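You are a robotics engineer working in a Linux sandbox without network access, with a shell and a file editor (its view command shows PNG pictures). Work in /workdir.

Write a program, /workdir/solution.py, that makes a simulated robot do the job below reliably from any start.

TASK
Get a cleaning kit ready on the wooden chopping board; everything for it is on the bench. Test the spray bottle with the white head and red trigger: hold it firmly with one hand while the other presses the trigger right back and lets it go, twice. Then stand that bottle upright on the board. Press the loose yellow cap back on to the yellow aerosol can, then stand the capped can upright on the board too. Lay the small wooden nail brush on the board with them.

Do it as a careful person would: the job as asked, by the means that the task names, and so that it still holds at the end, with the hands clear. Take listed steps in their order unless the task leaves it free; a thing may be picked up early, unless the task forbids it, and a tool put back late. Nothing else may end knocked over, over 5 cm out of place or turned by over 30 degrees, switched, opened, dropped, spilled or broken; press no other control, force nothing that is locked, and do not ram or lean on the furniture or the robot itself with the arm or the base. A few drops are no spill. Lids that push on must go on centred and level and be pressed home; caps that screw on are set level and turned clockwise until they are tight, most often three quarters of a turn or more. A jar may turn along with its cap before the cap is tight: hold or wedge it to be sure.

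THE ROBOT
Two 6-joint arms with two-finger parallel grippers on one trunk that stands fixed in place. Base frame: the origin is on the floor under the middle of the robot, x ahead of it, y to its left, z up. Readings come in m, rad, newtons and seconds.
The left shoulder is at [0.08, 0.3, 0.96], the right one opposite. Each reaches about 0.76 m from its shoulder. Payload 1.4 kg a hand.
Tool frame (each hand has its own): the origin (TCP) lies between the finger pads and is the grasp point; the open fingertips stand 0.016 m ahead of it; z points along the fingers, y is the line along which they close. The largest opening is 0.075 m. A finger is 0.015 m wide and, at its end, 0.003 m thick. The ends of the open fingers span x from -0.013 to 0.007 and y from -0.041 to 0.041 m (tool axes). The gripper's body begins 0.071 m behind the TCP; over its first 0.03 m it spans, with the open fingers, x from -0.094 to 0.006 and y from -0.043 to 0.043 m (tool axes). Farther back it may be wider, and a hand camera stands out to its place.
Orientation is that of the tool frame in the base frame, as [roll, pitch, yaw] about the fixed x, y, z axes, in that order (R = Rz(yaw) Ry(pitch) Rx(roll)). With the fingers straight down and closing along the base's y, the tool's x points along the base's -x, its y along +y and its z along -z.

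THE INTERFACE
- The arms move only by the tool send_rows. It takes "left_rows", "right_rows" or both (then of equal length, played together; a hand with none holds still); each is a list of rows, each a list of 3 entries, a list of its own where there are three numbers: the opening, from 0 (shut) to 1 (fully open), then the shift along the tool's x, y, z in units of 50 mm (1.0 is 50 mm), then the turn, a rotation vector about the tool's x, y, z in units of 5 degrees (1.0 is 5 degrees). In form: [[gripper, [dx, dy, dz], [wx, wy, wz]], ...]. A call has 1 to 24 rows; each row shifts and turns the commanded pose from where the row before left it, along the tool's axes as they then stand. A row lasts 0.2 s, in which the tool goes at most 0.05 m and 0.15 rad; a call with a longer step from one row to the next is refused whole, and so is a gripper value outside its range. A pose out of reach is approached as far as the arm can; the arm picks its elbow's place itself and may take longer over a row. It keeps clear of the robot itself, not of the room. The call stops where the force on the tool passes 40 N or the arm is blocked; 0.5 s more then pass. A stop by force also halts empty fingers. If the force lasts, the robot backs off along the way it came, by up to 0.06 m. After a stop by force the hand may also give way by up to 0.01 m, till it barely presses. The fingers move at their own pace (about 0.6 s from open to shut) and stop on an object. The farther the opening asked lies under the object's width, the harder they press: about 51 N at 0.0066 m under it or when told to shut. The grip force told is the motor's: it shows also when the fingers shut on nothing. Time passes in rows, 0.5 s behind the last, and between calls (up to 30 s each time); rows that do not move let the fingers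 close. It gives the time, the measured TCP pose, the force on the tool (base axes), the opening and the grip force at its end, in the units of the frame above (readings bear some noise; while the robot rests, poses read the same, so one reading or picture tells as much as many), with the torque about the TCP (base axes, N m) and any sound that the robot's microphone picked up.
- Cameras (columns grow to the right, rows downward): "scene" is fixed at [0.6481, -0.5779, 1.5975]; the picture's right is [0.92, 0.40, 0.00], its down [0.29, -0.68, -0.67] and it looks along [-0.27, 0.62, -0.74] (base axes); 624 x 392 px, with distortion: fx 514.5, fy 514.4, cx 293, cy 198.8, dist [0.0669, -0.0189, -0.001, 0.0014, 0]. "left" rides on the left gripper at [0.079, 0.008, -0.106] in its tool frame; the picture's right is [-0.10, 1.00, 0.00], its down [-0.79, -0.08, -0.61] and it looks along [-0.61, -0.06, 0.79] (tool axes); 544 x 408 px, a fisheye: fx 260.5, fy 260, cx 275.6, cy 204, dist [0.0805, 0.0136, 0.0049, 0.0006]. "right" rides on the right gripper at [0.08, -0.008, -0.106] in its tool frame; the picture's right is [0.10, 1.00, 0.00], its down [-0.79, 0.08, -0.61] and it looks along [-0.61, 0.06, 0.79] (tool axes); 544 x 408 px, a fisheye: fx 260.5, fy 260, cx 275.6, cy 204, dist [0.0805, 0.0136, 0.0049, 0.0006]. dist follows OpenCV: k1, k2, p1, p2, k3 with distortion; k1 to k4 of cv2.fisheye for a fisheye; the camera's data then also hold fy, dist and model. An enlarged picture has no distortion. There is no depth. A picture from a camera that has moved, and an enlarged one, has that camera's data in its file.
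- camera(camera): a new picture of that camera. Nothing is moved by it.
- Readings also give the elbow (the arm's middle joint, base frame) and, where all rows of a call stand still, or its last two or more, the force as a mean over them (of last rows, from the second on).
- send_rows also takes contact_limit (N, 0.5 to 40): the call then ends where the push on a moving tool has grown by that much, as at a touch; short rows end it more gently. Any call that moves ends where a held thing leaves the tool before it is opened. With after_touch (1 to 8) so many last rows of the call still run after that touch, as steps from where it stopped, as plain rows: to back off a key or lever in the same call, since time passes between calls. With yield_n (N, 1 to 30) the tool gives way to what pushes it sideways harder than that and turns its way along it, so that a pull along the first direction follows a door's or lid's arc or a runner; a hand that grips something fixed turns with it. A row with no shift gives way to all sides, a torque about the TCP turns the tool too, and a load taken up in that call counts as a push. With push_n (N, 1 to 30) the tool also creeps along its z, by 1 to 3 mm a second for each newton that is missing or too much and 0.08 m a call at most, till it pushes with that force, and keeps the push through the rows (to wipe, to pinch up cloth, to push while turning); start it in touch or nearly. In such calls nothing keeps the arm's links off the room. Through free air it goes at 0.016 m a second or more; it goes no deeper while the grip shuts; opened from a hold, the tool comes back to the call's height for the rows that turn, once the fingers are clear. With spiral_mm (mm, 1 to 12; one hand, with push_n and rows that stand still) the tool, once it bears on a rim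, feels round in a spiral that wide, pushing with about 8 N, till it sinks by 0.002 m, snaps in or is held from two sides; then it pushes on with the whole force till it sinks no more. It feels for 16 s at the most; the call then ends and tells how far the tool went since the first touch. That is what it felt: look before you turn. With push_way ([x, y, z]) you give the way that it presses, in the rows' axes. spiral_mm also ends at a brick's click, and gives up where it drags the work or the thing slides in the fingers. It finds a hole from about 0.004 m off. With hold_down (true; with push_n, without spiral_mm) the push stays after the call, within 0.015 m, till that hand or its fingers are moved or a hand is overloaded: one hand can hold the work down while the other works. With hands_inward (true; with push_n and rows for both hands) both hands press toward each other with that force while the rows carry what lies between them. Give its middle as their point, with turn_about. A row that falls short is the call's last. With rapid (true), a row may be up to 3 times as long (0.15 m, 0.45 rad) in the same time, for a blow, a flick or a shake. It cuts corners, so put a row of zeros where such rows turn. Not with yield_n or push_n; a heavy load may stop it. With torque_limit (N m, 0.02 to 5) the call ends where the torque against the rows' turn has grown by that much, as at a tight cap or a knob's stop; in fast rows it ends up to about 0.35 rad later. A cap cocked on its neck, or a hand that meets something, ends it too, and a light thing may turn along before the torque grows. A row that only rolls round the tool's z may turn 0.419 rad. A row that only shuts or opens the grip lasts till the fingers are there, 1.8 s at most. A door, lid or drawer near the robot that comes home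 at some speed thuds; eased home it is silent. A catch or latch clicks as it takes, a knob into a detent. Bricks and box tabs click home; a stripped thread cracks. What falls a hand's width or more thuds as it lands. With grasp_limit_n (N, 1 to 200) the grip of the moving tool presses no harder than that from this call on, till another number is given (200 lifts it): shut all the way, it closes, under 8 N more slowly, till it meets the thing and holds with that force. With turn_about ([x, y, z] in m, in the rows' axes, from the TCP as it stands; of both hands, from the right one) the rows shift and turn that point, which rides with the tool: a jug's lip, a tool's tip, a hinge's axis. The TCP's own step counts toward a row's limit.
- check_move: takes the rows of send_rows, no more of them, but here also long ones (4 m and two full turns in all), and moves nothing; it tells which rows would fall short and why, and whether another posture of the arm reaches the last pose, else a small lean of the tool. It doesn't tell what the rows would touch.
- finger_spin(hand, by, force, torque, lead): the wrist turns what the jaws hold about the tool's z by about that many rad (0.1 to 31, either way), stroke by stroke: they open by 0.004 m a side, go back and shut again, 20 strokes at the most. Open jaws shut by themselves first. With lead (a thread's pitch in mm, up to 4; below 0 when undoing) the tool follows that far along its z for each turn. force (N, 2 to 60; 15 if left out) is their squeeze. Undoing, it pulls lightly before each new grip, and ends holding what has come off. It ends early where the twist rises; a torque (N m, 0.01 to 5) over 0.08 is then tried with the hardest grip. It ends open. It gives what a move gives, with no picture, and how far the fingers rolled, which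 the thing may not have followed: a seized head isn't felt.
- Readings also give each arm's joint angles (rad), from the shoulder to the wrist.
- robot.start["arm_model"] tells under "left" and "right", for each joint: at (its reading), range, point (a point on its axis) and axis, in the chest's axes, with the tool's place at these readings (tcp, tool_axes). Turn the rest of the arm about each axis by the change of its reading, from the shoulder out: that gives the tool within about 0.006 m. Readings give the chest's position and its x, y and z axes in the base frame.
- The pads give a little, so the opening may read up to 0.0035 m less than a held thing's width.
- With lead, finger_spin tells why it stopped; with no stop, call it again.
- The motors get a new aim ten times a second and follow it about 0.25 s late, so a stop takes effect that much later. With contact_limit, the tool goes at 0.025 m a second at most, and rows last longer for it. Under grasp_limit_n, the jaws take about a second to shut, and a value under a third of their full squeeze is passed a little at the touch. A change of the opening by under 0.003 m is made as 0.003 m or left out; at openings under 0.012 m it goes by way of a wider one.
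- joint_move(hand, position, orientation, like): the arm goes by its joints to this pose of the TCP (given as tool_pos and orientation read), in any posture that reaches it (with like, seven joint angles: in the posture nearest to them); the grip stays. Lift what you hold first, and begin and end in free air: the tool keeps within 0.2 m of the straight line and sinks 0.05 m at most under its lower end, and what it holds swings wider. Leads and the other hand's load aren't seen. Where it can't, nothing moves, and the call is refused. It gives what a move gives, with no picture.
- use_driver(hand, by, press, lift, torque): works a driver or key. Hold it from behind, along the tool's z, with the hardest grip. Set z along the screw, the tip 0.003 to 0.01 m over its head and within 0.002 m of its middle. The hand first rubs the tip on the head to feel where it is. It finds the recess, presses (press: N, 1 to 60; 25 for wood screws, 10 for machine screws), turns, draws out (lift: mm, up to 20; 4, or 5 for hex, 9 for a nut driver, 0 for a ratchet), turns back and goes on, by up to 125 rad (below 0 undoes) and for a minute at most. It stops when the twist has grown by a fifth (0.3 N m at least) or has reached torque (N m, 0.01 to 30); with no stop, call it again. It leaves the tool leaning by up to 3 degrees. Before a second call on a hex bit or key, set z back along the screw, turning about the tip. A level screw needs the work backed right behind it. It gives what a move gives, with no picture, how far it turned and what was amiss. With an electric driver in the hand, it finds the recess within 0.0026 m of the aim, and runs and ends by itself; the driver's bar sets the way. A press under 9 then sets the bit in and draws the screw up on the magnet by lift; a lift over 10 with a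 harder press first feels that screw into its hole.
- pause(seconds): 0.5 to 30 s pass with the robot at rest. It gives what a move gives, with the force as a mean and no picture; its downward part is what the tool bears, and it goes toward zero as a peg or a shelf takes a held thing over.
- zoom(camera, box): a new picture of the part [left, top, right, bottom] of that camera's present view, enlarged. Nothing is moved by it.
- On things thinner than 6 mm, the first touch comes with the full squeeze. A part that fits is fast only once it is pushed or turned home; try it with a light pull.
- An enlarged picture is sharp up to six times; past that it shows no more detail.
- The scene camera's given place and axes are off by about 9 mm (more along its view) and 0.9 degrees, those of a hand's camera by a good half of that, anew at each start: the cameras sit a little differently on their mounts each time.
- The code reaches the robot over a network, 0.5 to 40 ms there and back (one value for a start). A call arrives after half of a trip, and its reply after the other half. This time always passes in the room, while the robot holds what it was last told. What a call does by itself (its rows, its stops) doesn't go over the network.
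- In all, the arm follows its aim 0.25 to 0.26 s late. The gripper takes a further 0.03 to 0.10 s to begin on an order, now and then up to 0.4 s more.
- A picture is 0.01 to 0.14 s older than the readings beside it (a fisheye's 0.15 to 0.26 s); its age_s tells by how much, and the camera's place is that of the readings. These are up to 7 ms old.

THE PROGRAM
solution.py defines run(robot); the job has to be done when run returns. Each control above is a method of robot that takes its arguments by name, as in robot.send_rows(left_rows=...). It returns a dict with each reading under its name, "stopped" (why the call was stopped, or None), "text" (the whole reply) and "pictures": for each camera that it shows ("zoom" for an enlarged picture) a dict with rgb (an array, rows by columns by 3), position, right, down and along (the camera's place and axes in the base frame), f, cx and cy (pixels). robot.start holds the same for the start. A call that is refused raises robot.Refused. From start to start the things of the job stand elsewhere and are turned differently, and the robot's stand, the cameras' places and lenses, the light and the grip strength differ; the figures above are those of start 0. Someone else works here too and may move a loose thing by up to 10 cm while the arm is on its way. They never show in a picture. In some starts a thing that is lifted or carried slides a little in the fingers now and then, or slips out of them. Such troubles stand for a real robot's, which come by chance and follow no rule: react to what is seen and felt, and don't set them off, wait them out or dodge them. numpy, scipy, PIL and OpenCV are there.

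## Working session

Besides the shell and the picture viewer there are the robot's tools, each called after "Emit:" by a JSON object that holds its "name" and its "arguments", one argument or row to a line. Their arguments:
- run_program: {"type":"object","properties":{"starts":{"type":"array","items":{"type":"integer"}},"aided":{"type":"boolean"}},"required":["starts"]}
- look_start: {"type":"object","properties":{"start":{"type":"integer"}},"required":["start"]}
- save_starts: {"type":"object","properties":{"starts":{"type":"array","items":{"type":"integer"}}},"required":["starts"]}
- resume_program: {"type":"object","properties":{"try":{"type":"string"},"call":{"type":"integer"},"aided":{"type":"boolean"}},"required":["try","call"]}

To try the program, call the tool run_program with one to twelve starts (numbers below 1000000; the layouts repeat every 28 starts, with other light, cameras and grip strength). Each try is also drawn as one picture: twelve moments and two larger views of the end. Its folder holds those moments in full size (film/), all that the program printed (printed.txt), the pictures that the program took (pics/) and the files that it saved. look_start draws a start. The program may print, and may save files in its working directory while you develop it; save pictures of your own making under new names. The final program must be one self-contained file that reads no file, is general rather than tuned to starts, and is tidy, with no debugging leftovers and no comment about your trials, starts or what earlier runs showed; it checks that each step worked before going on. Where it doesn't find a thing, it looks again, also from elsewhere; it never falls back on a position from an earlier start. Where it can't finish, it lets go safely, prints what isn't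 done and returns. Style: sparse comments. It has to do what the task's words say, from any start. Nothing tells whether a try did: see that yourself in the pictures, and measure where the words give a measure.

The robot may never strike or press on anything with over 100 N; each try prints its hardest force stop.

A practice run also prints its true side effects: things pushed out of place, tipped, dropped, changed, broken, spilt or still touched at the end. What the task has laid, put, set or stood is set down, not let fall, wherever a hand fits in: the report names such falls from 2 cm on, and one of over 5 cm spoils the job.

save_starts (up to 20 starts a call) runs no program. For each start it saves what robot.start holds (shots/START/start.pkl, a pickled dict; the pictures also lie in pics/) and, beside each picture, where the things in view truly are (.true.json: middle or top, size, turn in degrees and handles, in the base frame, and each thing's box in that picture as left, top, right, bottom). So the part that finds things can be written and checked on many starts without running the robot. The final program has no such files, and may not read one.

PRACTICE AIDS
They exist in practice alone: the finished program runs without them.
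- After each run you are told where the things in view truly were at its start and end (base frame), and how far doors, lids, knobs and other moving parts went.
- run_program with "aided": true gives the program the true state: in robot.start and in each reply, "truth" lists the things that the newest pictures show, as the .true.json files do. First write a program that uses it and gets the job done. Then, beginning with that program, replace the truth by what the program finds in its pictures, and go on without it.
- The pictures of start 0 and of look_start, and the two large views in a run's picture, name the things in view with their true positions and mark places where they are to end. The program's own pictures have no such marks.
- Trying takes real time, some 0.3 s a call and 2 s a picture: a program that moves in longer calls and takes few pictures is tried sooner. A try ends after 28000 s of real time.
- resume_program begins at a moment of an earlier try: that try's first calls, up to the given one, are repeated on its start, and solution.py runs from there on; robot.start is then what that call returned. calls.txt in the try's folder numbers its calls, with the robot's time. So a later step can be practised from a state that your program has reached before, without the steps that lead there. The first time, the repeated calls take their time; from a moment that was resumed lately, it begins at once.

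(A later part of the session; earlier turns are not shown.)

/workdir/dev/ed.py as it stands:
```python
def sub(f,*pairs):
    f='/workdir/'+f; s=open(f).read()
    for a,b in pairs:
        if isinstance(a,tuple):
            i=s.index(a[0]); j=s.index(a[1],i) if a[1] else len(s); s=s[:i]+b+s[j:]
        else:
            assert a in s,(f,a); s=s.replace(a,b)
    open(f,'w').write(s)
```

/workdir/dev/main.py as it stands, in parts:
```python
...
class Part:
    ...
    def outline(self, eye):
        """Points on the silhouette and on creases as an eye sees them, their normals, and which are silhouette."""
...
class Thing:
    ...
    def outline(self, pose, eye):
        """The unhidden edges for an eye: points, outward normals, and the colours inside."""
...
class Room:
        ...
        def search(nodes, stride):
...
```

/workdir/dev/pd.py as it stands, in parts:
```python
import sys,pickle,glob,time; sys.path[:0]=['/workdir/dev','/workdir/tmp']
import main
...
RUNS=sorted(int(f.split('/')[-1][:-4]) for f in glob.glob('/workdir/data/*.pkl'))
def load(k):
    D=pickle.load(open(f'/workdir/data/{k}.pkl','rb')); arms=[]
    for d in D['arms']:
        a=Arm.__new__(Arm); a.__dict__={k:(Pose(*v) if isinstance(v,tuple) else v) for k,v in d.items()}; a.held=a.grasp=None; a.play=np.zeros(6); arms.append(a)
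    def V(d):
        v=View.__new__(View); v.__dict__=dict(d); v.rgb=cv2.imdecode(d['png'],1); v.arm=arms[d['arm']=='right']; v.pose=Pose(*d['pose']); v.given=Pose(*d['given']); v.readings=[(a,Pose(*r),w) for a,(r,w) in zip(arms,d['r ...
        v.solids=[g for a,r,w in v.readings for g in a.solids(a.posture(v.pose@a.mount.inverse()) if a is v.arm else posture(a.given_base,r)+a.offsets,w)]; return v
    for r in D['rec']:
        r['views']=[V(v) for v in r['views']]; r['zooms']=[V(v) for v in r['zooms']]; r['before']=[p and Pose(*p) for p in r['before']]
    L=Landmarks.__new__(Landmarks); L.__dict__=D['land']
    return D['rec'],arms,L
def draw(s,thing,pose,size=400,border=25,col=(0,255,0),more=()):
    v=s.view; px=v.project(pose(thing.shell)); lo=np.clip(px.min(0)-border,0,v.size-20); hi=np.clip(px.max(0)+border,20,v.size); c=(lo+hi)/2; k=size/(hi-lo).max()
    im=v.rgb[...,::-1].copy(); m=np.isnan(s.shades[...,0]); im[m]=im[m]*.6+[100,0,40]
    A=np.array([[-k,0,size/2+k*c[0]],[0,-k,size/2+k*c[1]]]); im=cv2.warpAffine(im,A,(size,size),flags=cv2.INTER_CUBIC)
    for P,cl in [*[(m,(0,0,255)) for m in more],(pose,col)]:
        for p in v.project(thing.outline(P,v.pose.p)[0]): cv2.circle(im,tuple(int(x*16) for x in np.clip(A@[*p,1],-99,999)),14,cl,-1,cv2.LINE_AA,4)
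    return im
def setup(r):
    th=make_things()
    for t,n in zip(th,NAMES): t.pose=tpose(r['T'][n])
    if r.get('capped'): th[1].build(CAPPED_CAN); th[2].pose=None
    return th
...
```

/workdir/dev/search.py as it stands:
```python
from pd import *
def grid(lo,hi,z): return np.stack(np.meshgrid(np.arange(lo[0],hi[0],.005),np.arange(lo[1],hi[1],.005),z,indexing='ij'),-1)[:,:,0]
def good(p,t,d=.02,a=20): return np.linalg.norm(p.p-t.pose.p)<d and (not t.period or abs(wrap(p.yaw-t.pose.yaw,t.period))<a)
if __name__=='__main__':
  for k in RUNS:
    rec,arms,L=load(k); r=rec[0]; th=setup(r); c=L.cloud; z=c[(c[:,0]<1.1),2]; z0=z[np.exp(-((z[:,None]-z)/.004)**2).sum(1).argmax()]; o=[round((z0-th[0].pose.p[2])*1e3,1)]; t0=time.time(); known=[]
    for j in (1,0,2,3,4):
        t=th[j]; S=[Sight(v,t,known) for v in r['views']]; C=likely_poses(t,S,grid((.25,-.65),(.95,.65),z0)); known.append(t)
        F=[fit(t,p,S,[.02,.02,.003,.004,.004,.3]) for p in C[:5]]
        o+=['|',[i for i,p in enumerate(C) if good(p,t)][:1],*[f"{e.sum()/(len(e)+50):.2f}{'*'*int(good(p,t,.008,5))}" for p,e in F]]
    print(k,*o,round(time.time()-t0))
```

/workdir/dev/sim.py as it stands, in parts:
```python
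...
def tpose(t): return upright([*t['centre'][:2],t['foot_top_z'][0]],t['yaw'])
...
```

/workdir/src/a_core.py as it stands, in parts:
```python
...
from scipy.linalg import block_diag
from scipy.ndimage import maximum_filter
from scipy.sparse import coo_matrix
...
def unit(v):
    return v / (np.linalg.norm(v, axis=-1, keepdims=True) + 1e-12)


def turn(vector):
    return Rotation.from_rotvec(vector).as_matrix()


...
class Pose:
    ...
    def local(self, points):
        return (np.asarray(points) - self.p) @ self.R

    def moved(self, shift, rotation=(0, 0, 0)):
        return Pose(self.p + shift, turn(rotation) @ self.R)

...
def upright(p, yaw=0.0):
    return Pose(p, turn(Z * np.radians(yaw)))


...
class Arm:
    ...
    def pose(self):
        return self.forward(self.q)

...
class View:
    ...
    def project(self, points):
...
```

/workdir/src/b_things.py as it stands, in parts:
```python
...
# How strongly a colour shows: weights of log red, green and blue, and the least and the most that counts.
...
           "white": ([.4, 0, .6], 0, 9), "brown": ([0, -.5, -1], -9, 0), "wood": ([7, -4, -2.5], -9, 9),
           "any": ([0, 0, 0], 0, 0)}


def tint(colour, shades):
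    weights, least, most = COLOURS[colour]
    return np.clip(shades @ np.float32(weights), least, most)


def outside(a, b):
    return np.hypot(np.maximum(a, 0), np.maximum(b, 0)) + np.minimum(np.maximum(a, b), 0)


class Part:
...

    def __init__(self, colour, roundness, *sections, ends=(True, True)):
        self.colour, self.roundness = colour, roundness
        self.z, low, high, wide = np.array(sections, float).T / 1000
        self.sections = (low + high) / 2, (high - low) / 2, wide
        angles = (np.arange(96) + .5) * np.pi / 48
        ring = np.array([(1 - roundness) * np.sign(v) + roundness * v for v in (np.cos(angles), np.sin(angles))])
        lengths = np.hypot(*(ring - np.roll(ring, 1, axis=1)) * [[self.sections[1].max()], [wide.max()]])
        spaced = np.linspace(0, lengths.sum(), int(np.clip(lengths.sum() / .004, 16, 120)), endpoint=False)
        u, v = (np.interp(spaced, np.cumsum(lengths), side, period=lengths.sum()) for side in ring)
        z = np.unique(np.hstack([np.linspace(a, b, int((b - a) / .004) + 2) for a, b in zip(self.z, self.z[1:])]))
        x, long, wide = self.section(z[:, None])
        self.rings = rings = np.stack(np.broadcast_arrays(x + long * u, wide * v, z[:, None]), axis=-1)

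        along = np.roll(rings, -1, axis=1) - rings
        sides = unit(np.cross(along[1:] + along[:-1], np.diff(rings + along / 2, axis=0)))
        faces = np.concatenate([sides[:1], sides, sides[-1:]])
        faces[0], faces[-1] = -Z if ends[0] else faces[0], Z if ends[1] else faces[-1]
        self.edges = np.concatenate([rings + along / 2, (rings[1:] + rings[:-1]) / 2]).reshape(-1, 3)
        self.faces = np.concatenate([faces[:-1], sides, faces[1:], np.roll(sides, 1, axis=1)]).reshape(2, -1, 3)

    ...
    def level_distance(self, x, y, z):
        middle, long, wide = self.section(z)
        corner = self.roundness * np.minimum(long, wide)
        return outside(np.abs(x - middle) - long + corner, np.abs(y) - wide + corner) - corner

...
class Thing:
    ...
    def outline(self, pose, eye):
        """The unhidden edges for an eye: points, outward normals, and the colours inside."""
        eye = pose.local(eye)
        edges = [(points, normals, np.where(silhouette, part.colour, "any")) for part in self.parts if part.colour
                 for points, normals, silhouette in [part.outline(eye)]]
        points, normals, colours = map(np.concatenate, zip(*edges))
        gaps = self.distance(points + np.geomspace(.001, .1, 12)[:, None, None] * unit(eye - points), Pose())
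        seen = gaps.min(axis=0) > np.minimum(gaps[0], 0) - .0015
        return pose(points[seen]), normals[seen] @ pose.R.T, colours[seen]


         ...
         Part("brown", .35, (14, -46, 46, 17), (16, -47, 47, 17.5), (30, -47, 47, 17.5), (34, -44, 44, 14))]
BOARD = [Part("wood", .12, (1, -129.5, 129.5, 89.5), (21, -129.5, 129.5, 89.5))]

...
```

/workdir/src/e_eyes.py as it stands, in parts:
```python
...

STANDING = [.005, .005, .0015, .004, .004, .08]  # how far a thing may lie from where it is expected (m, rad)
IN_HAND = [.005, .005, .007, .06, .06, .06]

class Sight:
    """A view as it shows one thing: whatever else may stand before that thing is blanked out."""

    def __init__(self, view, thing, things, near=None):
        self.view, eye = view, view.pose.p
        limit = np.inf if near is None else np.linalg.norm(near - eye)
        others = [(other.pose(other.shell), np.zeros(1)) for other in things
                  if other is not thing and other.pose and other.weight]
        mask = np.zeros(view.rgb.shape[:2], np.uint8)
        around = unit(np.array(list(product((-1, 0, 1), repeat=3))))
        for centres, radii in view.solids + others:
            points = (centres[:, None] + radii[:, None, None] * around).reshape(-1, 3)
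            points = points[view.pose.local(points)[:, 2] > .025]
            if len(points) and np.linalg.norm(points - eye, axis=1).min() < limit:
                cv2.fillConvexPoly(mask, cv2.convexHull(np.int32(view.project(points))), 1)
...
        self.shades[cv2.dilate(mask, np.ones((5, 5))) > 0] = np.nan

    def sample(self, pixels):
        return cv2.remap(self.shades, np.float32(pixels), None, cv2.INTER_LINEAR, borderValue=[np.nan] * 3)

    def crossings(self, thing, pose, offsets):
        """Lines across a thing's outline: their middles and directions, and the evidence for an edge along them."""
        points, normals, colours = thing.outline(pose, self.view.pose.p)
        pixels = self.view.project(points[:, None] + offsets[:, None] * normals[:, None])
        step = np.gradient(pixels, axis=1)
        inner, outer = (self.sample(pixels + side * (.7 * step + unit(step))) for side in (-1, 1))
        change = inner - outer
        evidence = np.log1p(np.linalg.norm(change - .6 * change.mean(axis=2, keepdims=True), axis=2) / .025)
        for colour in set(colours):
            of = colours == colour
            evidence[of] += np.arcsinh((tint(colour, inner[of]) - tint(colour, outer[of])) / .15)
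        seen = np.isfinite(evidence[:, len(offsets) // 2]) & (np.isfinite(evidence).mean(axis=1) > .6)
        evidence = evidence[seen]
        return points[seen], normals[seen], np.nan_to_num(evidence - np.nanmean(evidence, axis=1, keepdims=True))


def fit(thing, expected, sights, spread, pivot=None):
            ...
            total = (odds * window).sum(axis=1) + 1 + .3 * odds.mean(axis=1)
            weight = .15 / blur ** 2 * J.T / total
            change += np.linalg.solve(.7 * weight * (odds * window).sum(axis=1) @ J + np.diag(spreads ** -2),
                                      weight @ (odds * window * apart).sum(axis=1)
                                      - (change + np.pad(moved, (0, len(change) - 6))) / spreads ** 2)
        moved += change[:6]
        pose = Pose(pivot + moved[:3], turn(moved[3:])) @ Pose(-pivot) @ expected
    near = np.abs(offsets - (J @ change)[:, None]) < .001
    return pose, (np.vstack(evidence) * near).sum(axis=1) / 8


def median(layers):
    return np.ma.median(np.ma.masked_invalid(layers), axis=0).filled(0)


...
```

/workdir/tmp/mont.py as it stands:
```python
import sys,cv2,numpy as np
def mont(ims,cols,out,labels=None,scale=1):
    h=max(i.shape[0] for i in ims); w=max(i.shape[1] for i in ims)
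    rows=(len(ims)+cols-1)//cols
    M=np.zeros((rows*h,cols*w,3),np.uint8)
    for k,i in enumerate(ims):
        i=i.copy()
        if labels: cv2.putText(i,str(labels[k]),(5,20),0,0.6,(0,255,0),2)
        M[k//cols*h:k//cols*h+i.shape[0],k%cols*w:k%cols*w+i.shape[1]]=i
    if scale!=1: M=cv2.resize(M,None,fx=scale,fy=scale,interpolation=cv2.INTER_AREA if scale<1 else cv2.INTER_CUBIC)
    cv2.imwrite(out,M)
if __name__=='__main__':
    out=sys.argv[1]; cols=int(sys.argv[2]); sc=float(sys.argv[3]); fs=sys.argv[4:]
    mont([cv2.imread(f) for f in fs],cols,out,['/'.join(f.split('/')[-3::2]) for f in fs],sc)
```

```bash
cd /workdir && python - <<'E'
import sys; sys.path.insert(0,'/workdir/dev')
from ed import sub
sub('src/e_eyes.py',(('def median(',None),'''def mean_of_seen(layers):
    return np.nansum(layers, axis=0) / (np.isfinite(layers).sum(axis=0, dtype=np.float32) + .3)


def slopes(sights, grid, colour):
    """How the shades change along a level grid's two axes, as far as the pictures agree on it."""
    layers = [with_tint(colour, sight.sample(sight.view.project(grid))) for sight in sights]
    return mean_of_seen(np.clip(np.stack(np.gradient(layers, .5, axis=(1, 2)), axis=-1), -.3, .3))


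def likely_poses(thing, sights, ground):
    """The places on a grid of ground points at which edges run round a thing's level sections."""
    yaws = np.arange(0, thing.period or 1, 10 if thing.weight else 4)
    ways = turn(Z * np.radians(np.arange(0, 360, 15))[:, None])[:, :2, 0]
    score = np.zeros((len(yaws), *ground.shape[:2]))
    for part in thing.parts:
        if part.colour in ("any", None):
            continue
        for ring in part.rings[-3 if thing.weight else -1::-12]:
            slope = slopes(sights, ground + ring[0, 2] * Z, part.colour)
            votes = gaussian_filter([np.minimum(edge_evidence(slope @ -way), 2.5) for way in ways], (0, .7, .7))
            votes = np.pad(votes - gaussian_filter(votes, (0, 3, 3)), ((0, 0), (40, 40), (40, 40)))
            for layer, yaw in zip(score, yaws):
                points = upright([0, 0, 0], yaw)(ring)
                normals = np.cross(np.roll(points, -1, axis=0) - np.roll(points, 1, axis=0), Z)[:, :2]
                for way, (i, j, _) in zip((normals @ ways.T).argmax(axis=1), np.int32(points / CELL + 40.5)):
                    layer += votes[way, i:i + layer.shape[0], j:j + layer.shape[1]]
    peaks = np.argwhere(score == maximum_filter(score, 7, mode=("wrap", "nearest", "nearest")))
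    return [upright(ground[j, k], yaws[i]) for i, j, k in peaks[np.argsort(-score[tuple(peaks.T)])[:30]]]
'''),
(("        inner, outer = (self.sample","        seen = "),'''        inner, outer = (self.sample(pixels + side * (.7 * step + unit(step))) for side in (-1, 1))
        evidence = np.zeros(pixels.shape[:2])
        for colour in set(colours):
            of = colours == colour
            evidence[of] = edge_evidence(with_tint(colour, inner[of]) - with_tint(colour, outer[of]))
'''),
("        return cv2.remap(","        if not pixels.size:\n            return np.zeros((*pixels.shape[:2], 3))\n        return cv2.remap("),
("class Sight:",'''def with_tint(colour, shades):
    weights, least, most = COLOURS[colour]
    return np.concatenate([shades, np.clip(shades @ np.float32(weights), least, most)[..., None]], axis=-1)


def edge_evidence(change):
    """From the difference between inside and outside in shades and tint; brightness counts less than hue."""
    contrast = np.linalg.norm(change[..., :3] @ (np.eye(3) - .2), axis=-1)
    return np.log1p(contrast / .025) + np.arcsinh(change[..., 3] / .15)


class Sight:'''),("STANDING =","CELL = .005\nSTANDING ="))
sub('src/b_things.py',(("def tint(","def outside"),""))
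sub('src/a_core.py',("import maximum_filter","import gaussian_filter, maximum_filter"))
sub('dev/search.py',("for v in r['views']]; C=likely_poses(t,S,","for v in r['views']]; C=likely_poses(t,S[6:],"),("for k in RUNS:","for k in RUNS[int(sys.argv[1])::2]:"))
E
export OMP_NUM_THREADS=1 OPENBLAS_NUM_THREADS=1; dev/py -c "import main"; dev/py dev/search.py 0 > tmp/o0 2>&1 & dev/py dev/search.py 1; wait; cat tmp/o0
```

```text
29 -2.5 | [0] 0.60* 0.06 0.05 0.13 0.07 | [0] 0.61* 0.15 0.12 0.07 0.09 | [0] 0.89* 0.12 0.06 0.12 0.07 | [11] 0.34 0.32 0.30 0.36 0.40 | [0] 0.68* 0.30 0.36 0.21 0.21 9
31 -3.1 | [0] 0.51* 0.04 0.06 0.05 0.02 | [0] 0.48* 0.12 0.17 0.10 0.09 | [0] 0.94* 0.09 0.10 0.05 0.02 | [6] 0.34 0.26 0.29 0.31 0.51 | [0] 0.52* 0.17 0.27 0.28 0.43 7
34 -2.8 | [0] 0.63* 0.07 0.07 0.06 0.04 | [0] 0.57* 0.15 0.20 0.06 0.05 | [0] 0.96* 0.04 0.07 0.05 0.04 | [11] 0.39 0.33 0.36 0.45 0.40 | [0] 0.53* 0.27 0.17 0.32 0.23 7
36 -3.4 | [0] 0.55* 0.09 0.07 0.05 0.11 | [0] 0.58* 0.26 0.13 0.04 0.06 | [] 0.96* 1.04* 0.10 0.08 0.12 | [9] 0.32 0.39 0.34 0.37 0.32 | [0] 0.69* 0.39 0.21 0.33 0.28 7
38 -2.6 | [0] 0.61* 0.09 0.10 0.16 0.07 | [0] 0.54* 0.21 0.15 0.04 0.14 | [0] 0.96* 0.04 0.11 0.05 0.05 | [14] 0.33 0.36 0.34 0.45 0.22 | [0] 0.55* 0.32 0.18 0.18 0.25 8
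42 -2.2 | [0] 0.63* 0.50* 0.07 0.15 0.08 | [0] 0.60* 0.22 0.06 0.15 0.08 | [0] 0.95* 0.08 0.06 0.11 0.03 | [14] 0.32 0.31 0.37 0.41 0.39 | [0] 0.64* 0.24 0.32 0.16 0.31 9
28 -3.7 | [0] 0.62* 0.07 0.03 0.06 0.04 | [0] 0.58* 0.22 0.16 0.02 0.17 | [0] 0.87* 0.14 0.13 0.02 0.06 | [4] 0.34 0.32 0.25 0.37 0.74* | [0] 0.53* 0.31 0.25 0.22 0.20 9
30 -0.0 | [0] 0.55* 0.05 0.03 0.13 0.04 | [0] 0.54* 0.14 0.20 0.02 0.06 | [0] 0.87* 0.06 0.05 0.02 0.01 | [9] 0.27 0.32 0.27 0.29 0.27 | [0] 0.45* 0.25 0.45* 0.22 0.18 7
33 -1.7 | [0] 0.65* 0.03 0.05 0.07 0.15 | [0] 0.62* 0.13 0.24 0.22 0.07 | [0] 1.00* 0.09 0.09 0.05 0.11 | [12] 0.37 0.33 0.30 0.36 0.41 | [0] 0.59* 0.28 0.28 0.19 0.26 7
35 -0.9 | [0] 0.59* 0.11 0.08 0.01 0.03 | [0] 0.55* 0.16 0.21 0.02 0.01 | [0] 0.93* 0.06 0.04 0.09 1.11* | [7] 0.40 0.37 0.43 0.33 0.31 | [0] 0.62* 0.37 0.30 0.25 0.62* 7
37 -2.9 | [0] 0.61* 0.04 0.07 0.03 0.08 | [0] 0.60* 0.14 0.15 0.07 0.10 | [0] 0.99* 0.12 0.06 0.05 0.06 | [16] 0.36 0.26 0.33 0.30 0.37 | [7] 0.37 0.12 0.32 0.08 0.22 8
40 -2.9 | [0] 0.74* 0.08 0.10 0.24 0.08 | [0] 0.68* 0.22 0.15 0.05 0.05 | [0] 0.91* 0.08 0.08 0.07 0.12 | [6] 0.31 0.41 0.36 0.28 0.31 | [0] 0.65* 0.28 0.30 0.21 0.27 9
```

```bash
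cd /workdir && cat > tmp/a.py <<'E'
from search import *
ims=[]
for k in (30,37,38):
    rec,arms,L=load(k); r=rec[0]; th=setup(r); z0=th[0].pose.p[2]-.002
    G=grid((.25,-.65),(.95,.65),z0)
    for j,z in ((3,.028),(4,0)):
        t=th[j]; S=[Sight(v,t,th) for v in r['views']]; C=likely_poses(t,S[6:],G)
        im=np.exp(mean_of_seen([s.sample(s.view.project(G+z*Z)) for s in S[6:]]))-40
        im=cv2.resize(np.uint8(np.clip(im[...,::-1],0,255)),None,fx=2.5,fy=2.5)
        for i,p in enumerate(C[:10 if j==3 else 4]): cv2.polylines(im,[np.int32((p(t.parts[-1].rings[-1])-G[0,0])[:,1::-1]*500)],True,(0,255,0) if i else (0,0,255))
        ims.append(im[::-1,::-1])
    sl=slopes(S[6:],G,'any'); ims.append(cv2.resize(np.uint8(np.clip(np.linalg.norm(sl[:,:,2::-1],axis=-1)*1200,0,255)),None,fx=2.5,fy=2.5)[::-1,::-1])
mont(ims,3,'tmp/m0.png')
E
dev/py tmp/a.py
```

```text
(no output)
```

View /workdir/tmp/m0.png

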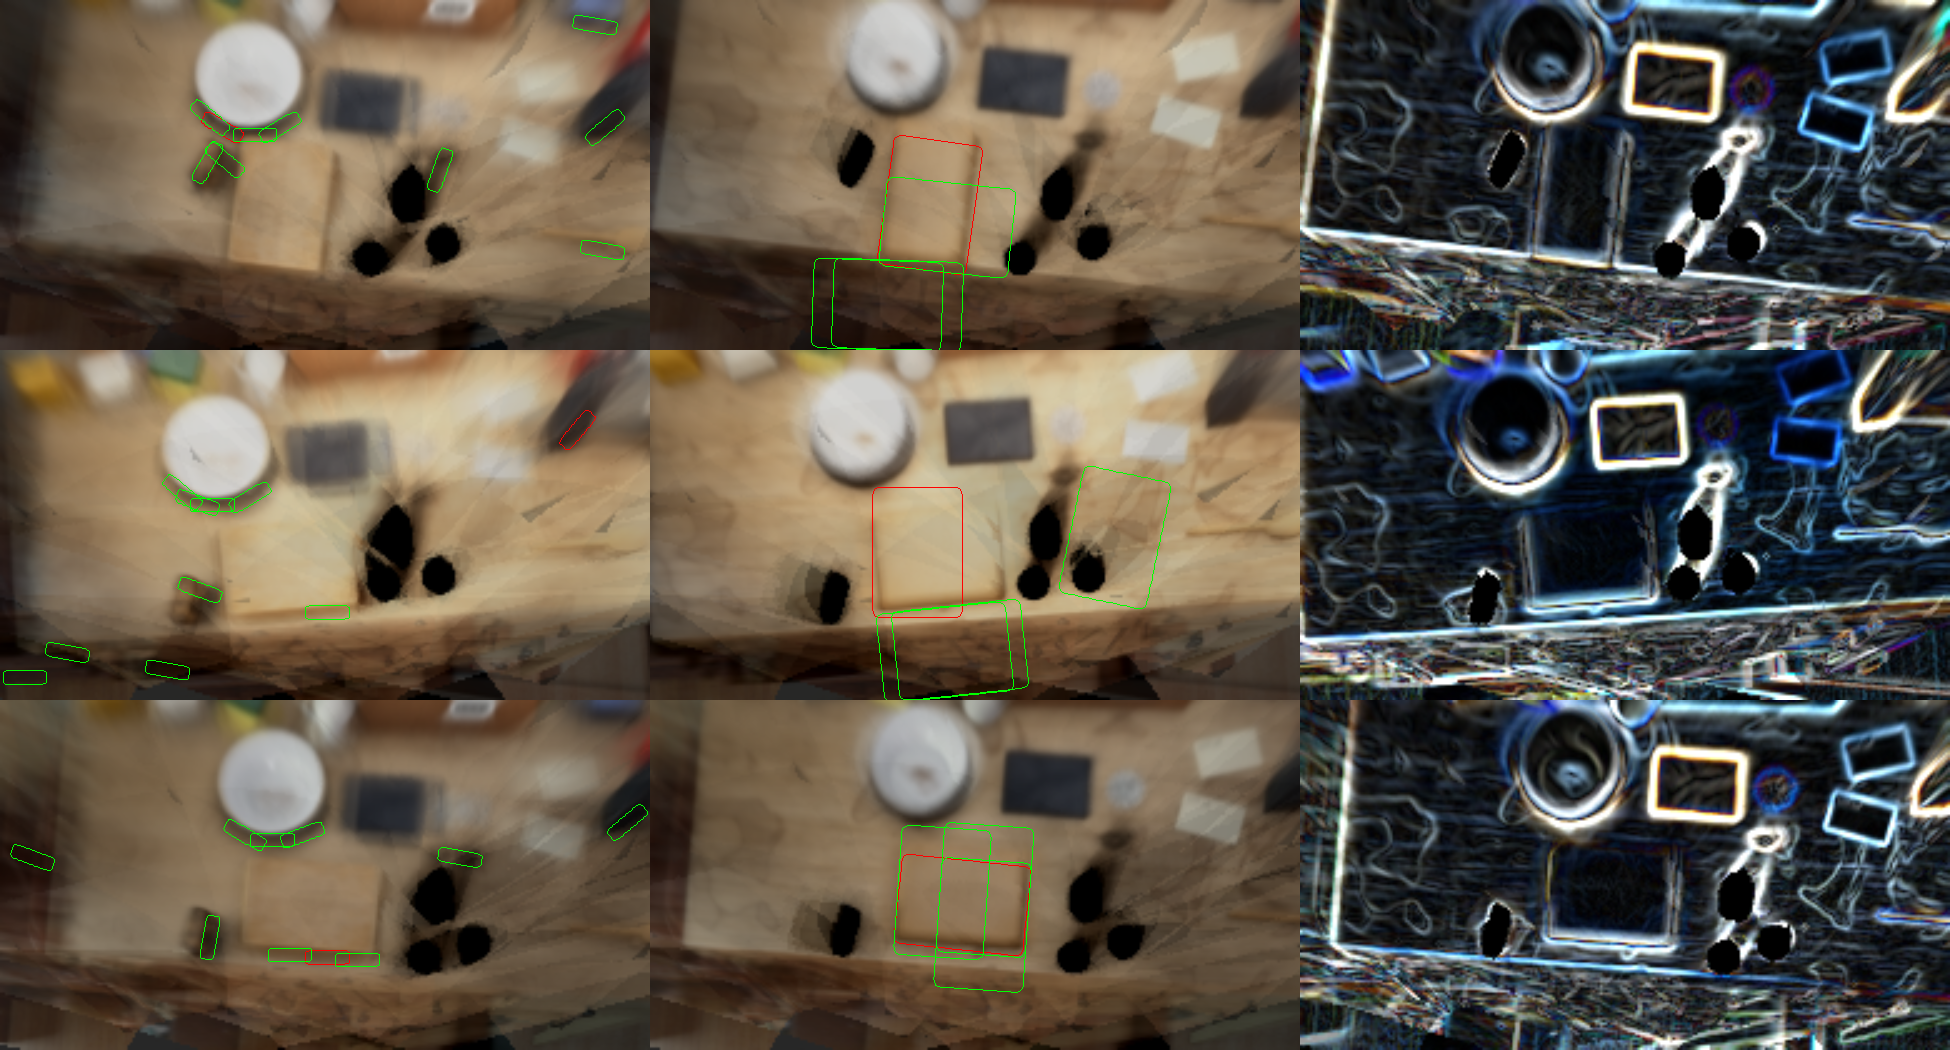

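```bash
cd /workdir && python - <<'E'
import sys; sys.path.insert(0,'/workdir/dev')
from ed import sub
sub('src/e_eyes.py',(('def likely_poses(',None),'''def colour_scores(thing, sights, ground, yaws):
    """High where all pictures show a thing's colours inside its level sections, but not around them."""
    window = level_grid([-.08] * 2, [.081] * 2, 0)
    scores = np.zeros((len(yaws), *ground.shape[:2]))
    for part in thing.parts:
        low, high = part.z[[0, -1]]
        for z in np.linspace(low, high, int((high - low) / .04) + 3)[1:-1] if part.colour in TELLING else ():
            layers = np.ma.masked_invalid([sight.layer(ground + z * Z, part.colour)[..., 3] for sight in sights])
            layers -= np.ma.median(layers, axis=(1, 2), keepdims=True)
            layer = np.clip(layers.mean(axis=0) - layers.std(axis=0), 0, .6).filled(0)
            for score, yaw in zip(scores, yaws):
                x, y, _ = np.moveaxis(upright([0, 0, 0], yaw).local(window), -1, 0)
                gap = part.level_distance(x, y, z)
                inner, outer = gap < 0, np.abs(gap - .015) < .01
                score += cv2.filter2D(layer, -1, inner / inner.sum() - outer / outer.sum())
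    return scores


def rim_scores(thing, sights, ground, yaws):
    """High where edges run all round the top of a flat thing."""
    part = thing.parts[0]
    slope = slopes(sights, ground + part.z[-1] * Z, part.colour)
    window = level_grid([-.165] * 2, [.166] * 2, 0)
    scores = np.zeros((len(yaws), *ground.shape[:2]))
    for (score, yaw), side in product(zip(scores, yaws), (X, Y, -X, -Y)):
        pose = upright([0, 0, 0], yaw)
        beyond = pose.local(window) @ side - (thing.shell @ side).max()
        beside = np.abs(pose.local(window) @ np.cross(side, Z)) - (thing.shell @ np.cross(side, Z)).max()
        narrow, broad = (np.exp(-(beyond / width) ** 2) * (beside < 0) for width in (.005, .02))
        votes = np.minimum(edge_evidence(slope @ -pose(side)[:2]), 2.5)
        score += np.tanh(cv2.filter2D(votes, -1, narrow / narrow.sum() - broad / broad.sum()) / .4)
    return scores


def level_grid(low, high, z):
    x, y = (np.arange(a, b, CELL) for a, b in zip(low, high))
    return np.stack(np.meshgrid(x, y, z, indexing="ij"), axis=-1)[:, :, 0]


def likely_poses(thing, sights, ground):
    yaws = np.arange(0, thing.period or 1, 15 if thing.weight else 4)
    scores = (colour_scores if thing.weight else rim_scores)(thing, sights, ground, yaws)
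    peaks = np.argwhere(scores == maximum_filter(scores, 7, mode=("wrap", "nearest", "nearest")))
    return [upright(ground[j, k], yaws[i]) for i, j, k in peaks[np.argsort(-scores[tuple(peaks.T)])[:30]]]
'''),("[with_tint(colour, sight.sample(sight.view.project(grid))) for","[sight.layer(grid, colour) for"),
("    def crossings(","""    def layer(self, grid, colour):
        return with_tint(colour, self.sample(self.view.project(grid)))

    def crossings("""))
sub('src/b_things.py',('"brown": ([0, -.5, -1], -9, 0)','"brown": ([1, -.5, -1.7], -9, 0)'),('''"any": ([0, 0, 0], 0, 0)}
''','''"any": ([0, 0, 0], 0, 0)}
TELLING = ("yellow", "red", "tan", "brown")
'''))
E
dev/py -c "import main"; export OMP_NUM_THREADS=1 OPENBLAS_NUM_THREADS=1; dev/py dev/search.py 0 > tmp/o0 2>&1 & dev/py dev/search.py 1; wait; cat tmp/o0
```

```text
29 -2.5 | [0] 0.60* 0.04 0.01 0.01 0.04 | [0] 0.61* 0.07 0.11 0.05 0.08 | [0] 0.89* 0.14 0.11 0.12 0.05 | [0] 0.65* 0.23 0.37 0.41 0.28 | [0] 0.68* 0.26 0.17 0.30 0.35 8
31 -3.1 | [0] 0.51* 0.03 0.03 0.04 0.02 | [0] 0.48* 0.08 0.05 0.07 0.03 | [0] 0.94* 0.08 0.13 0.03 0.02 | [0] 0.54* 0.31 0.35 0.38 0.12 | [0] 0.52* 0.17 0.22 0.25 0.10 8
34 -2.8 | [0] 0.63* 0.01 0.03 0.04 0.02 | [0] 0.57* 0.14 0.05 0.05 0.06 | [0] 0.96* 0.03 0.03 0.06 0.07 | [0] 0.68* 0.36 0.43 0.30 0.32 | [0] 0.53* 0.24 0.21 0.28 0.23 8
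36 -3.4 | [0] 0.56* 0.12 0.03 0.03 0.02 | [0] 0.58* 0.04 0.02 0.06 0.08 | [0] 0.89* 0.16 0.09 0.04 0.05 | [1] 0.42 0.69* 0.27 0.54 0.24 | [0] 0.69* 0.39 0.42 0.47 0.18 8
38 -2.6 | [0] 0.61* 0.07 0.07 0.05 0.11 | [0] 0.54* 0.04 0.07 0.05 0.06 | [0] 0.96* 0.12 0.12 0.04 0.06 | [3] 0.23 0.21 0.34 0.72* 0.12 | [0] 0.55* 0.37 0.21 0.32 0.15 8
42 -2.2 | [0] 0.63* 0.15 0.11 0.07 0.03 | [0] 0.60* 0.08 0.04 0.04 0.04 | [0] 0.94* 0.13 0.12 0.04 0.00 | [0] 0.76* 0.24 0.26 0.37 0.57 | [0] 0.64* 0.47 0.18 0.54 0.55 7
28 -3.7 | [0] 0.62* 0.05 0.08 0.05 0.06 | [] 0.58* 0.06 0.07 0.04 0.03 | [0] 0.88* 0.05 0.02 0.08 0.04 | [0] 0.78* 0.19 0.29 0.29 0.18 | [0] 0.53* 0.22 0.20 0.24 0.15 8
30 -0.0 | [0] 0.55* 0.08 0.02 0.02 0.07 | [0] 0.54* 0.07 0.03 0.04 0.02 | [0] 0.87* 0.08 0.02 0.05 0.05 | [6] 0.32 0.20 0.19 0.23 0.19 | [0] 0.45* 0.19 0.21 0.11 0.13 8
33 -1.7 | [0] 0.65* 0.07 0.04 0.03 0.05 | [0] 0.62* 0.08 0.05 0.04 0.04 | [0] 0.99* 0.16 0.11 0.04 0.04 | [] 0.46* 0.58 0.23 0.29 0.27 | [0] 0.59* 0.14 0.24 0.29 0.33 8
35 -0.9 | [0] 0.60* 0.07 0.11 0.05 0.04 | [0] 0.55* 0.04 0.07 0.04 0.07 | [0] 0.93* 0.11 0.03 0.03 0.05 | [0] 0.54* 0.35 0.18 0.15 0.30 | [3] 0.17 0.30 0.37 0.62* 0.30 8
37 -2.9 | [0] 0.61* 0.07 0.03 0.04 0.05 | [0] 0.60* 0.03 0.06 0.03 0.04 | [0] 0.99* 0.17 0.14 0.06 0.09 | [1] 0.33 0.86* 0.34 0.32 0.35 | [26] 0.42 0.28 0.36 0.37 0.38 8
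40 -2.9 | [0] 0.74* 0.06 0.07 0.02 0.03 | [0] 0.68* 0.06 0.05 0.07 0.08 | [0] 0.91* 0.15 0.11 0.03 0.02 | [0] 0.61* 0.28 0.52 0.19 0.41 | [0] 0.65* 0.20 0.26 0.08 0.46 7
```

```bash
cd /workdir && cat > tmp/a.py <<'E'
from search import *
from collections import defaultdict
np.set_printoptions(precision=2)
D=defaultdict(list); ims=[]
for k in RUNS:
    rec,arms,L=load(k); r=rec[0]; th=setup(r)
    for j in (3,4):
        t=th[j]; S=[Sight(v,t,th) for v in r['views']]; p,e=fit(t,t.pose.moved([0,0,-.002]),S,[.005,.005,.0005,.004,.004,.1])
        for s in S:
            P,N,C=t.outline(p,s.view.pose.p); I=s.sample(s.view.project(P[:,None]+N[:,None]*np.array([-.004,.004])[:,None])); ok=np.isfinite(I).all((1,2)); z=p.local(P)[:,2]
            for name,m in (('top',(z>.02)&(C!='any')),('crease',(z>.02)&(C=='any')),('bottom',z<(.015 if j==3 else .002))): D[j,name].append(I[ok&m])
        if j==4 and k in(30,35,37,42):
            sl=slopes(S,grid((.3,-.3),(.8,.5),p.p[2]+.021),'any')
            for w in ([1,0,0,0],[5,-5,0,0],[2,0,-2,0]):
                g=np.einsum('ijck,c->ijk',sl,w); ims.append(cv2.resize(np.uint8(np.clip(128+900*np.dstack([g[...,0],g[...,1],g[...,0]]),0,255)),None,fx=2,fy=2)[::-1,::-1])
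F=np.array([[1,0,0],[1,-1,0],[0,1,-1]]).T
for k,v in D.items():
    v=np.vstack(v)
    if len(v): print(k,'diff',*np.percentile((v[:,0]-v[:,1])@F,[10,50,90],axis=0).T,'in',*np.percentile(v[:,0]@F,[5,50,95],axis=0).T,'out',*np.percentile(v[:,1]@F,[5,50,95],axis=0).T)
mont(ims,6,'tmp/m0.png')
E
dev/py tmp/a.py
```

```text
(3, 'top') diff [-0.51 -0.24 -0.07] [0.02 0.04 0.07] [0.   0.03 0.07] in [4.77 5.13 5.38] [0.07 0.17 0.23] [0.11 0.21 0.29] out [5.06 5.39 5.58] [0.03 0.13 0.18] [0.08 0.18 0.25]
(3, 'bottom') diff [-0.5  -0.19  0.15] [0.02 0.06 0.1 ] [-0.    0.05  0.09] in [4.29 4.63 5.01] [0.11 0.2  0.27] [0.13 0.22 0.31] out [4.33 4.77 5.42] [0.04 0.14 0.19] [0.08 0.18 0.25]
(4, 'top') diff [-0.02  0.03  0.19] [0.   0.03 0.05] [0.02 0.04 0.08] in [5.29 5.55 5.68] [0.03 0.15 0.22] [0.15 0.23 0.31] out [5.05 5.5  5.67] [0.   0.13 0.19] [0.11 0.19 0.25]
(4, 'crease') diff [0.14 0.28 0.55] [-0.14 -0.07  0.  ] [-0.15 -0.08  0.02] in [5.31 5.54 5.67] [0.07 0.17 0.23] [0.18 0.26 0.32] out [4.88 5.24 5.47] [0.11 0.25 0.34] [0.19 0.34 0.43]
(4, 'bottom') diff [-0.5  -0.22  0.18] [0.01 0.09 0.15] [0.05 0.12 0.17] in [4.78 5.13 5.45] [0.13 0.26 0.33] [0.24 0.33 0.42] out [4.94 5.34 5.56] [0.09 0.16 0.24] [0.14 0.21 0.28]
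```

View /workdir/tmp/m0.png

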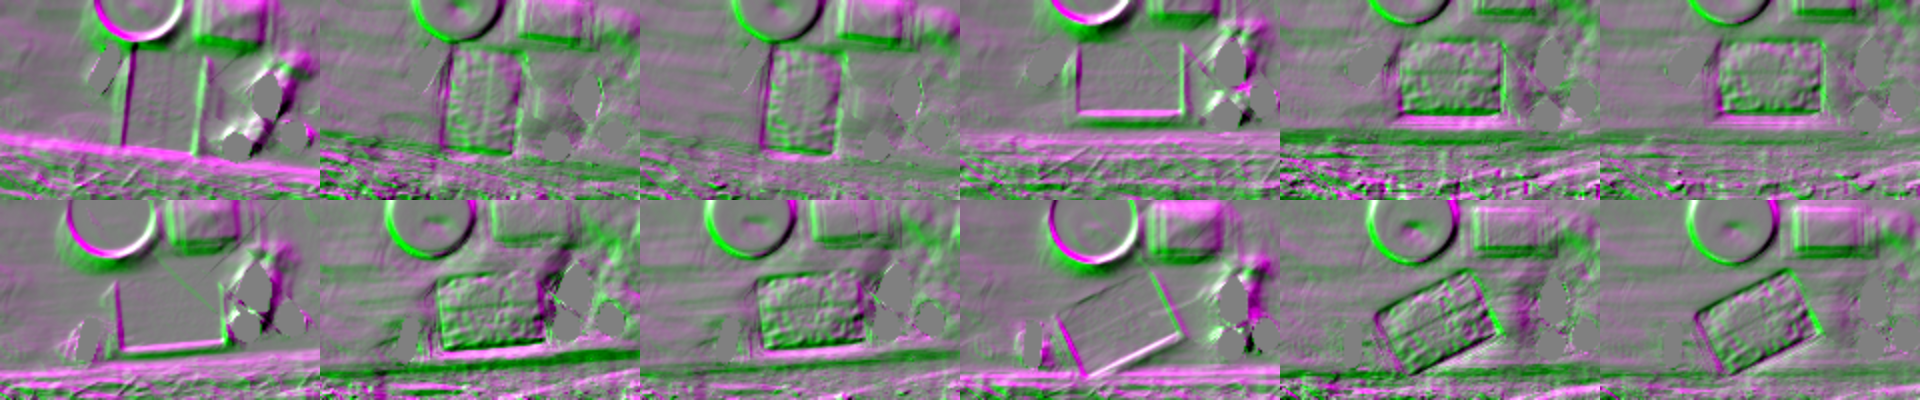

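```bash
cd /workdir && python - <<'E'
import sys; sys.path.insert(0,'/workdir/dev')
from ed import sub
sub('src/b_things.py',(('COLOURS = ','TELLING'),'''COLOURS = {"yellow": ([-1.5, 3, -1.5], .15, .7), "red": ([2, -3, 1], .2, 1), "tan": ([1, 0, -1], -.3, .3),
           "white": ([.4, 0, .6], 0, 20), "brown": ([2, -2.5, -.7], -20, 0), "wood": ([4, 0, -4], -9, 9),
           "planed": ([5, 0, -2.5], 0, 20), "any": ([0, 0, 0], 0, 0)}
'''),('np.where(silhouette, part.colour, "any")','np.where(silhouette, part.colour, part.top)'),
("ends=(True, True)):\n        self.colour, self.roundness = colour, roundness",'ends=(1, 1), top="any"):\n        self.colour, self.top, self.roundness = colour, top, roundness'),
("(21, -129.5, 129.5, 89.5))",'(21, -129.5, 129.5, 89.5), top="planed")'))
sub('src/e_eyes.py',("ground + part.z[-1] * Z, part.colour)","ground + part.z[-1] * Z, part.top)[..., 3, :]"),
("np.minimum(edge_evidence(slope @ -pose(side)[:2]), 2.5)","np.tanh(slope @ -pose(side)[:2] / .12)"),
(" / broad.sum()) / .4)"," / broad.sum()) / .25)"),
("        self.shades = np.log(cv2.GaussianBlur(np.float32(view.rgb), (0, 0), .8) + 40)\n","""        self.shades = np.log(cv2.GaussianBlur(np.float32(view.rgb), (0, 0), .8) + 40) - view.arm.cast
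        if thing.parts[-1].colour in ("wood", "brown"):
            mask |= cv2.erode(np.uint8(self.shades[..., 0] - self.shades[..., 2] < .1), np.ones((3, 3)))
"""),
("return pose, (np.vstack(evidence) * near).sum(axis=1) / 8","return pose, np.tanh((np.vstack(evidence) * near).sum(axis=1) / 3)"))
sub('dev/pd.py',("    L=Landmarks","""    G=level_grid((.45,-.5),(.8,.5),tpose(D['rec'][0]['T']['wooden board']).p[2])[::2,::2]
    for a in arms:
        a.cast=0; S=np.vstack([cv2.remap(np.log(np.float32(v.rgb)+40),np.float32(v.project(G)),None,0).reshape(-1,3) for v in D['rec'][0]['views'] if v.arm is a]); S=S[S[:,0]>4.8]
        a.cast=np.float32(np.median(S-S[:,1:2],0)-[.13,0,-.19])
    L=Landmarks"""))
E
dev/py -c "import main"; export OMP_NUM_THREADS=1 OPENBLAS_NUM_THREADS=1; dev/py dev/search.py 0 > tmp/o0 2>&1 & dev/py dev/search.py 1; wait; cat tmp/o0
```

```text
29 -2.5 | [0] 0.65* 0.17 0.19 0.11 0.01 | [0] 0.63* 0.08 0.12 0.06 0.08 | [0] 0.84* 0.29 0.21 0.22 0.07 | [0] 0.61* 0.51 0.48 0.22 0.12 | [0] 0.87* 0.33 0.26 0.15 0.20 10
31 -3.1 | [0] 0.59* 0.10 0.08 0.07 0.07 | [0] 0.59* 0.04 0.11 0.08 0.01 | [0] 0.86* 0.18 0.30 0.07 0.05 | [0] 0.56* 0.16 0.07 0.25 0.25 | [0] 0.80* 0.07 0.23 0.33 0.20 10
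34 -2.8 | [0] 0.65* 0.13 0.12 0.04 0.01 | [0] 0.60* 0.14 0.05 0.04 0.08 | [0] 0.86* 0.13 0.06 0.04 0.07 | [0] 0.59* 0.38 0.05 0.34 0.23 | [0] 0.77* 0.28 0.10 0.18 0.09 10
36 -3.4 | [0] 0.61* 0.14 0.05 0.01 0.04 | [0] 0.63* 0.02 0.03 0.07 0.09 | [0] 0.86* 0.31 0.18 0.11 0.11 | [2] 0.37 0.39 0.59* 0.49 0.35 | [0] 0.84* 0.19 0.26 0.23 0.23 10
38 -2.6 | [0] 0.63* 0.10 0.01 0.10 0.03 | [0] 0.58* 0.06 0.10 0.05 0.06 | [0] 0.84* 0.24 0.24 0.05 0.07 | [5] 0.16 0.34 0.21 0.38 0.33 | [0] 0.80* 0.03 0.24 0.06 0.19 10
42 -2.2 | [0] 0.65* 0.21 0.08 0.08 0.09 | [0] 0.64* 0.04 0.07 0.05 0.02 | [0] 0.81* 0.27 0.24 0.11 0.08 | [0] 0.63* 0.38 0.15 0.28 0.52 | [0] 0.81* 0.36 0.21 0.08 0.28 10
28 -3.7 | [0] 0.64* 0.07 0.12 0.08 0.09 | [] 0.63* 0.07 0.01 0.00 0.05 | [0] 0.84* 0.08 0.09 0.09 0.12 | [1] 0.19 0.64* 0.25 0.35 0.09 | [0] 0.81* 0.06 0.28 0.17 0.18 10
30 -0.0 | [0] 0.63* 0.12 0.03 0.10 0.05 | [0] 0.60* 0.08 0.05 0.02 0.01 | [0] 0.82* 0.15 0.06 0.04 0.12 | [5] 0.36 0.24 0.37 0.38 0.19 | [0] 0.79* 0.37 0.40 0.18 0.18 10
33 -1.7 | [0] 0.66* 0.13 0.08 0.04 0.03 | [0] 0.65* 0.09 0.03 0.04 0.03 | [0] 0.87* 0.32 0.19 0.04 0.09 | [] 0.48* 0.47 0.51 0.30 0.27 | [0] 0.81* 0.02 0.14 0.40 0.42 10
35 -0.9 | [0] 0.63* 0.09 0.13 0.07 0.04 | [0] 0.62* 0.06 0.04 0.03 0.08 | [0] 0.86* 0.07 0.10 0.15 0.12 | [0] 0.48* 0.23 0.39 0.13 0.56 | [0] 0.80* 0.26 0.21 0.33 0.12 10
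37 -2.9 | [0] 0.62* 0.09 0.08 0.08 0.02 | [0] 0.64* 0.06 0.03 0.02 0.07 | [0] 0.86* 0.33 0.23 0.14 0.09 | [1] 0.39 0.67* 0.41 0.45 0.22 | [0] 0.68* 0.37 0.32 0.14 0.32 10
40 -2.9 | [0] 0.67* 0.11 0.10 0.06 0.08 | [0] 0.66* 0.04 0.06 0.15 0.11 | [0] 0.82* 0.28 0.19 0.02 0.05 | [0] 0.61* 0.41 0.42 0.29 0.33 | [0] 0.77* 0.31 0.30 0.15 0.25 10
```

```bash
cd /workdir && cat > tmp/a.py <<'E'
from search import *
ims=[]
for k in (30,33,35,38):
    rec,arms,L=load(k); r=rec[0]; th=setup(r); z0=th[0].pose.p[2]-.002
    G=grid((.25,-.65),(.95,.65),z0); t=th[3]
    S=[Sight(v,t,th) for v in r['views']]; C=likely_poses(t,S[6:],G)
    layers = np.ma.masked_invalid([s.layer(G + .024 * Z, 'brown')[..., 3] for s in S[6:]]); layers -= np.ma.median(layers, axis=(1, 2), keepdims=True)
    im=np.clip(layers.mean(axis=0) - layers.std(axis=0), 0, 1).filled(0)
    im=cv2.resize(np.uint8(np.dstack([im*255]*3)),None,fx=2,fy=2)
    for i,p in enumerate(C[:6]): cv2.polylines(im,[np.int32((p(t.parts[-1].rings[-1])-G[0,0])[:,1::-1]*400)],True,(0,255,0) if i else (0,0,255))
    p,e=fit(t,t.pose,S,[.02,.02,.003,.004,.004,.3]); print((p.p-t.pose.p)*1e3)
    ims.append(np.hstack([im[::-1,::-1][:280]]+[draw(S[i],t,p,280,15) for i in (2,6,8,19,20)]))
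mont(ims,1,'tmp/m0.png')
E
dev/py tmp/a.py
```

```text
[ 0.2 -3.5 -4.4]
[ 2.  -2.5 -3.2]
[-0.1  0.1 -3.7]
[ 1.  -2.3 -1.7]
```

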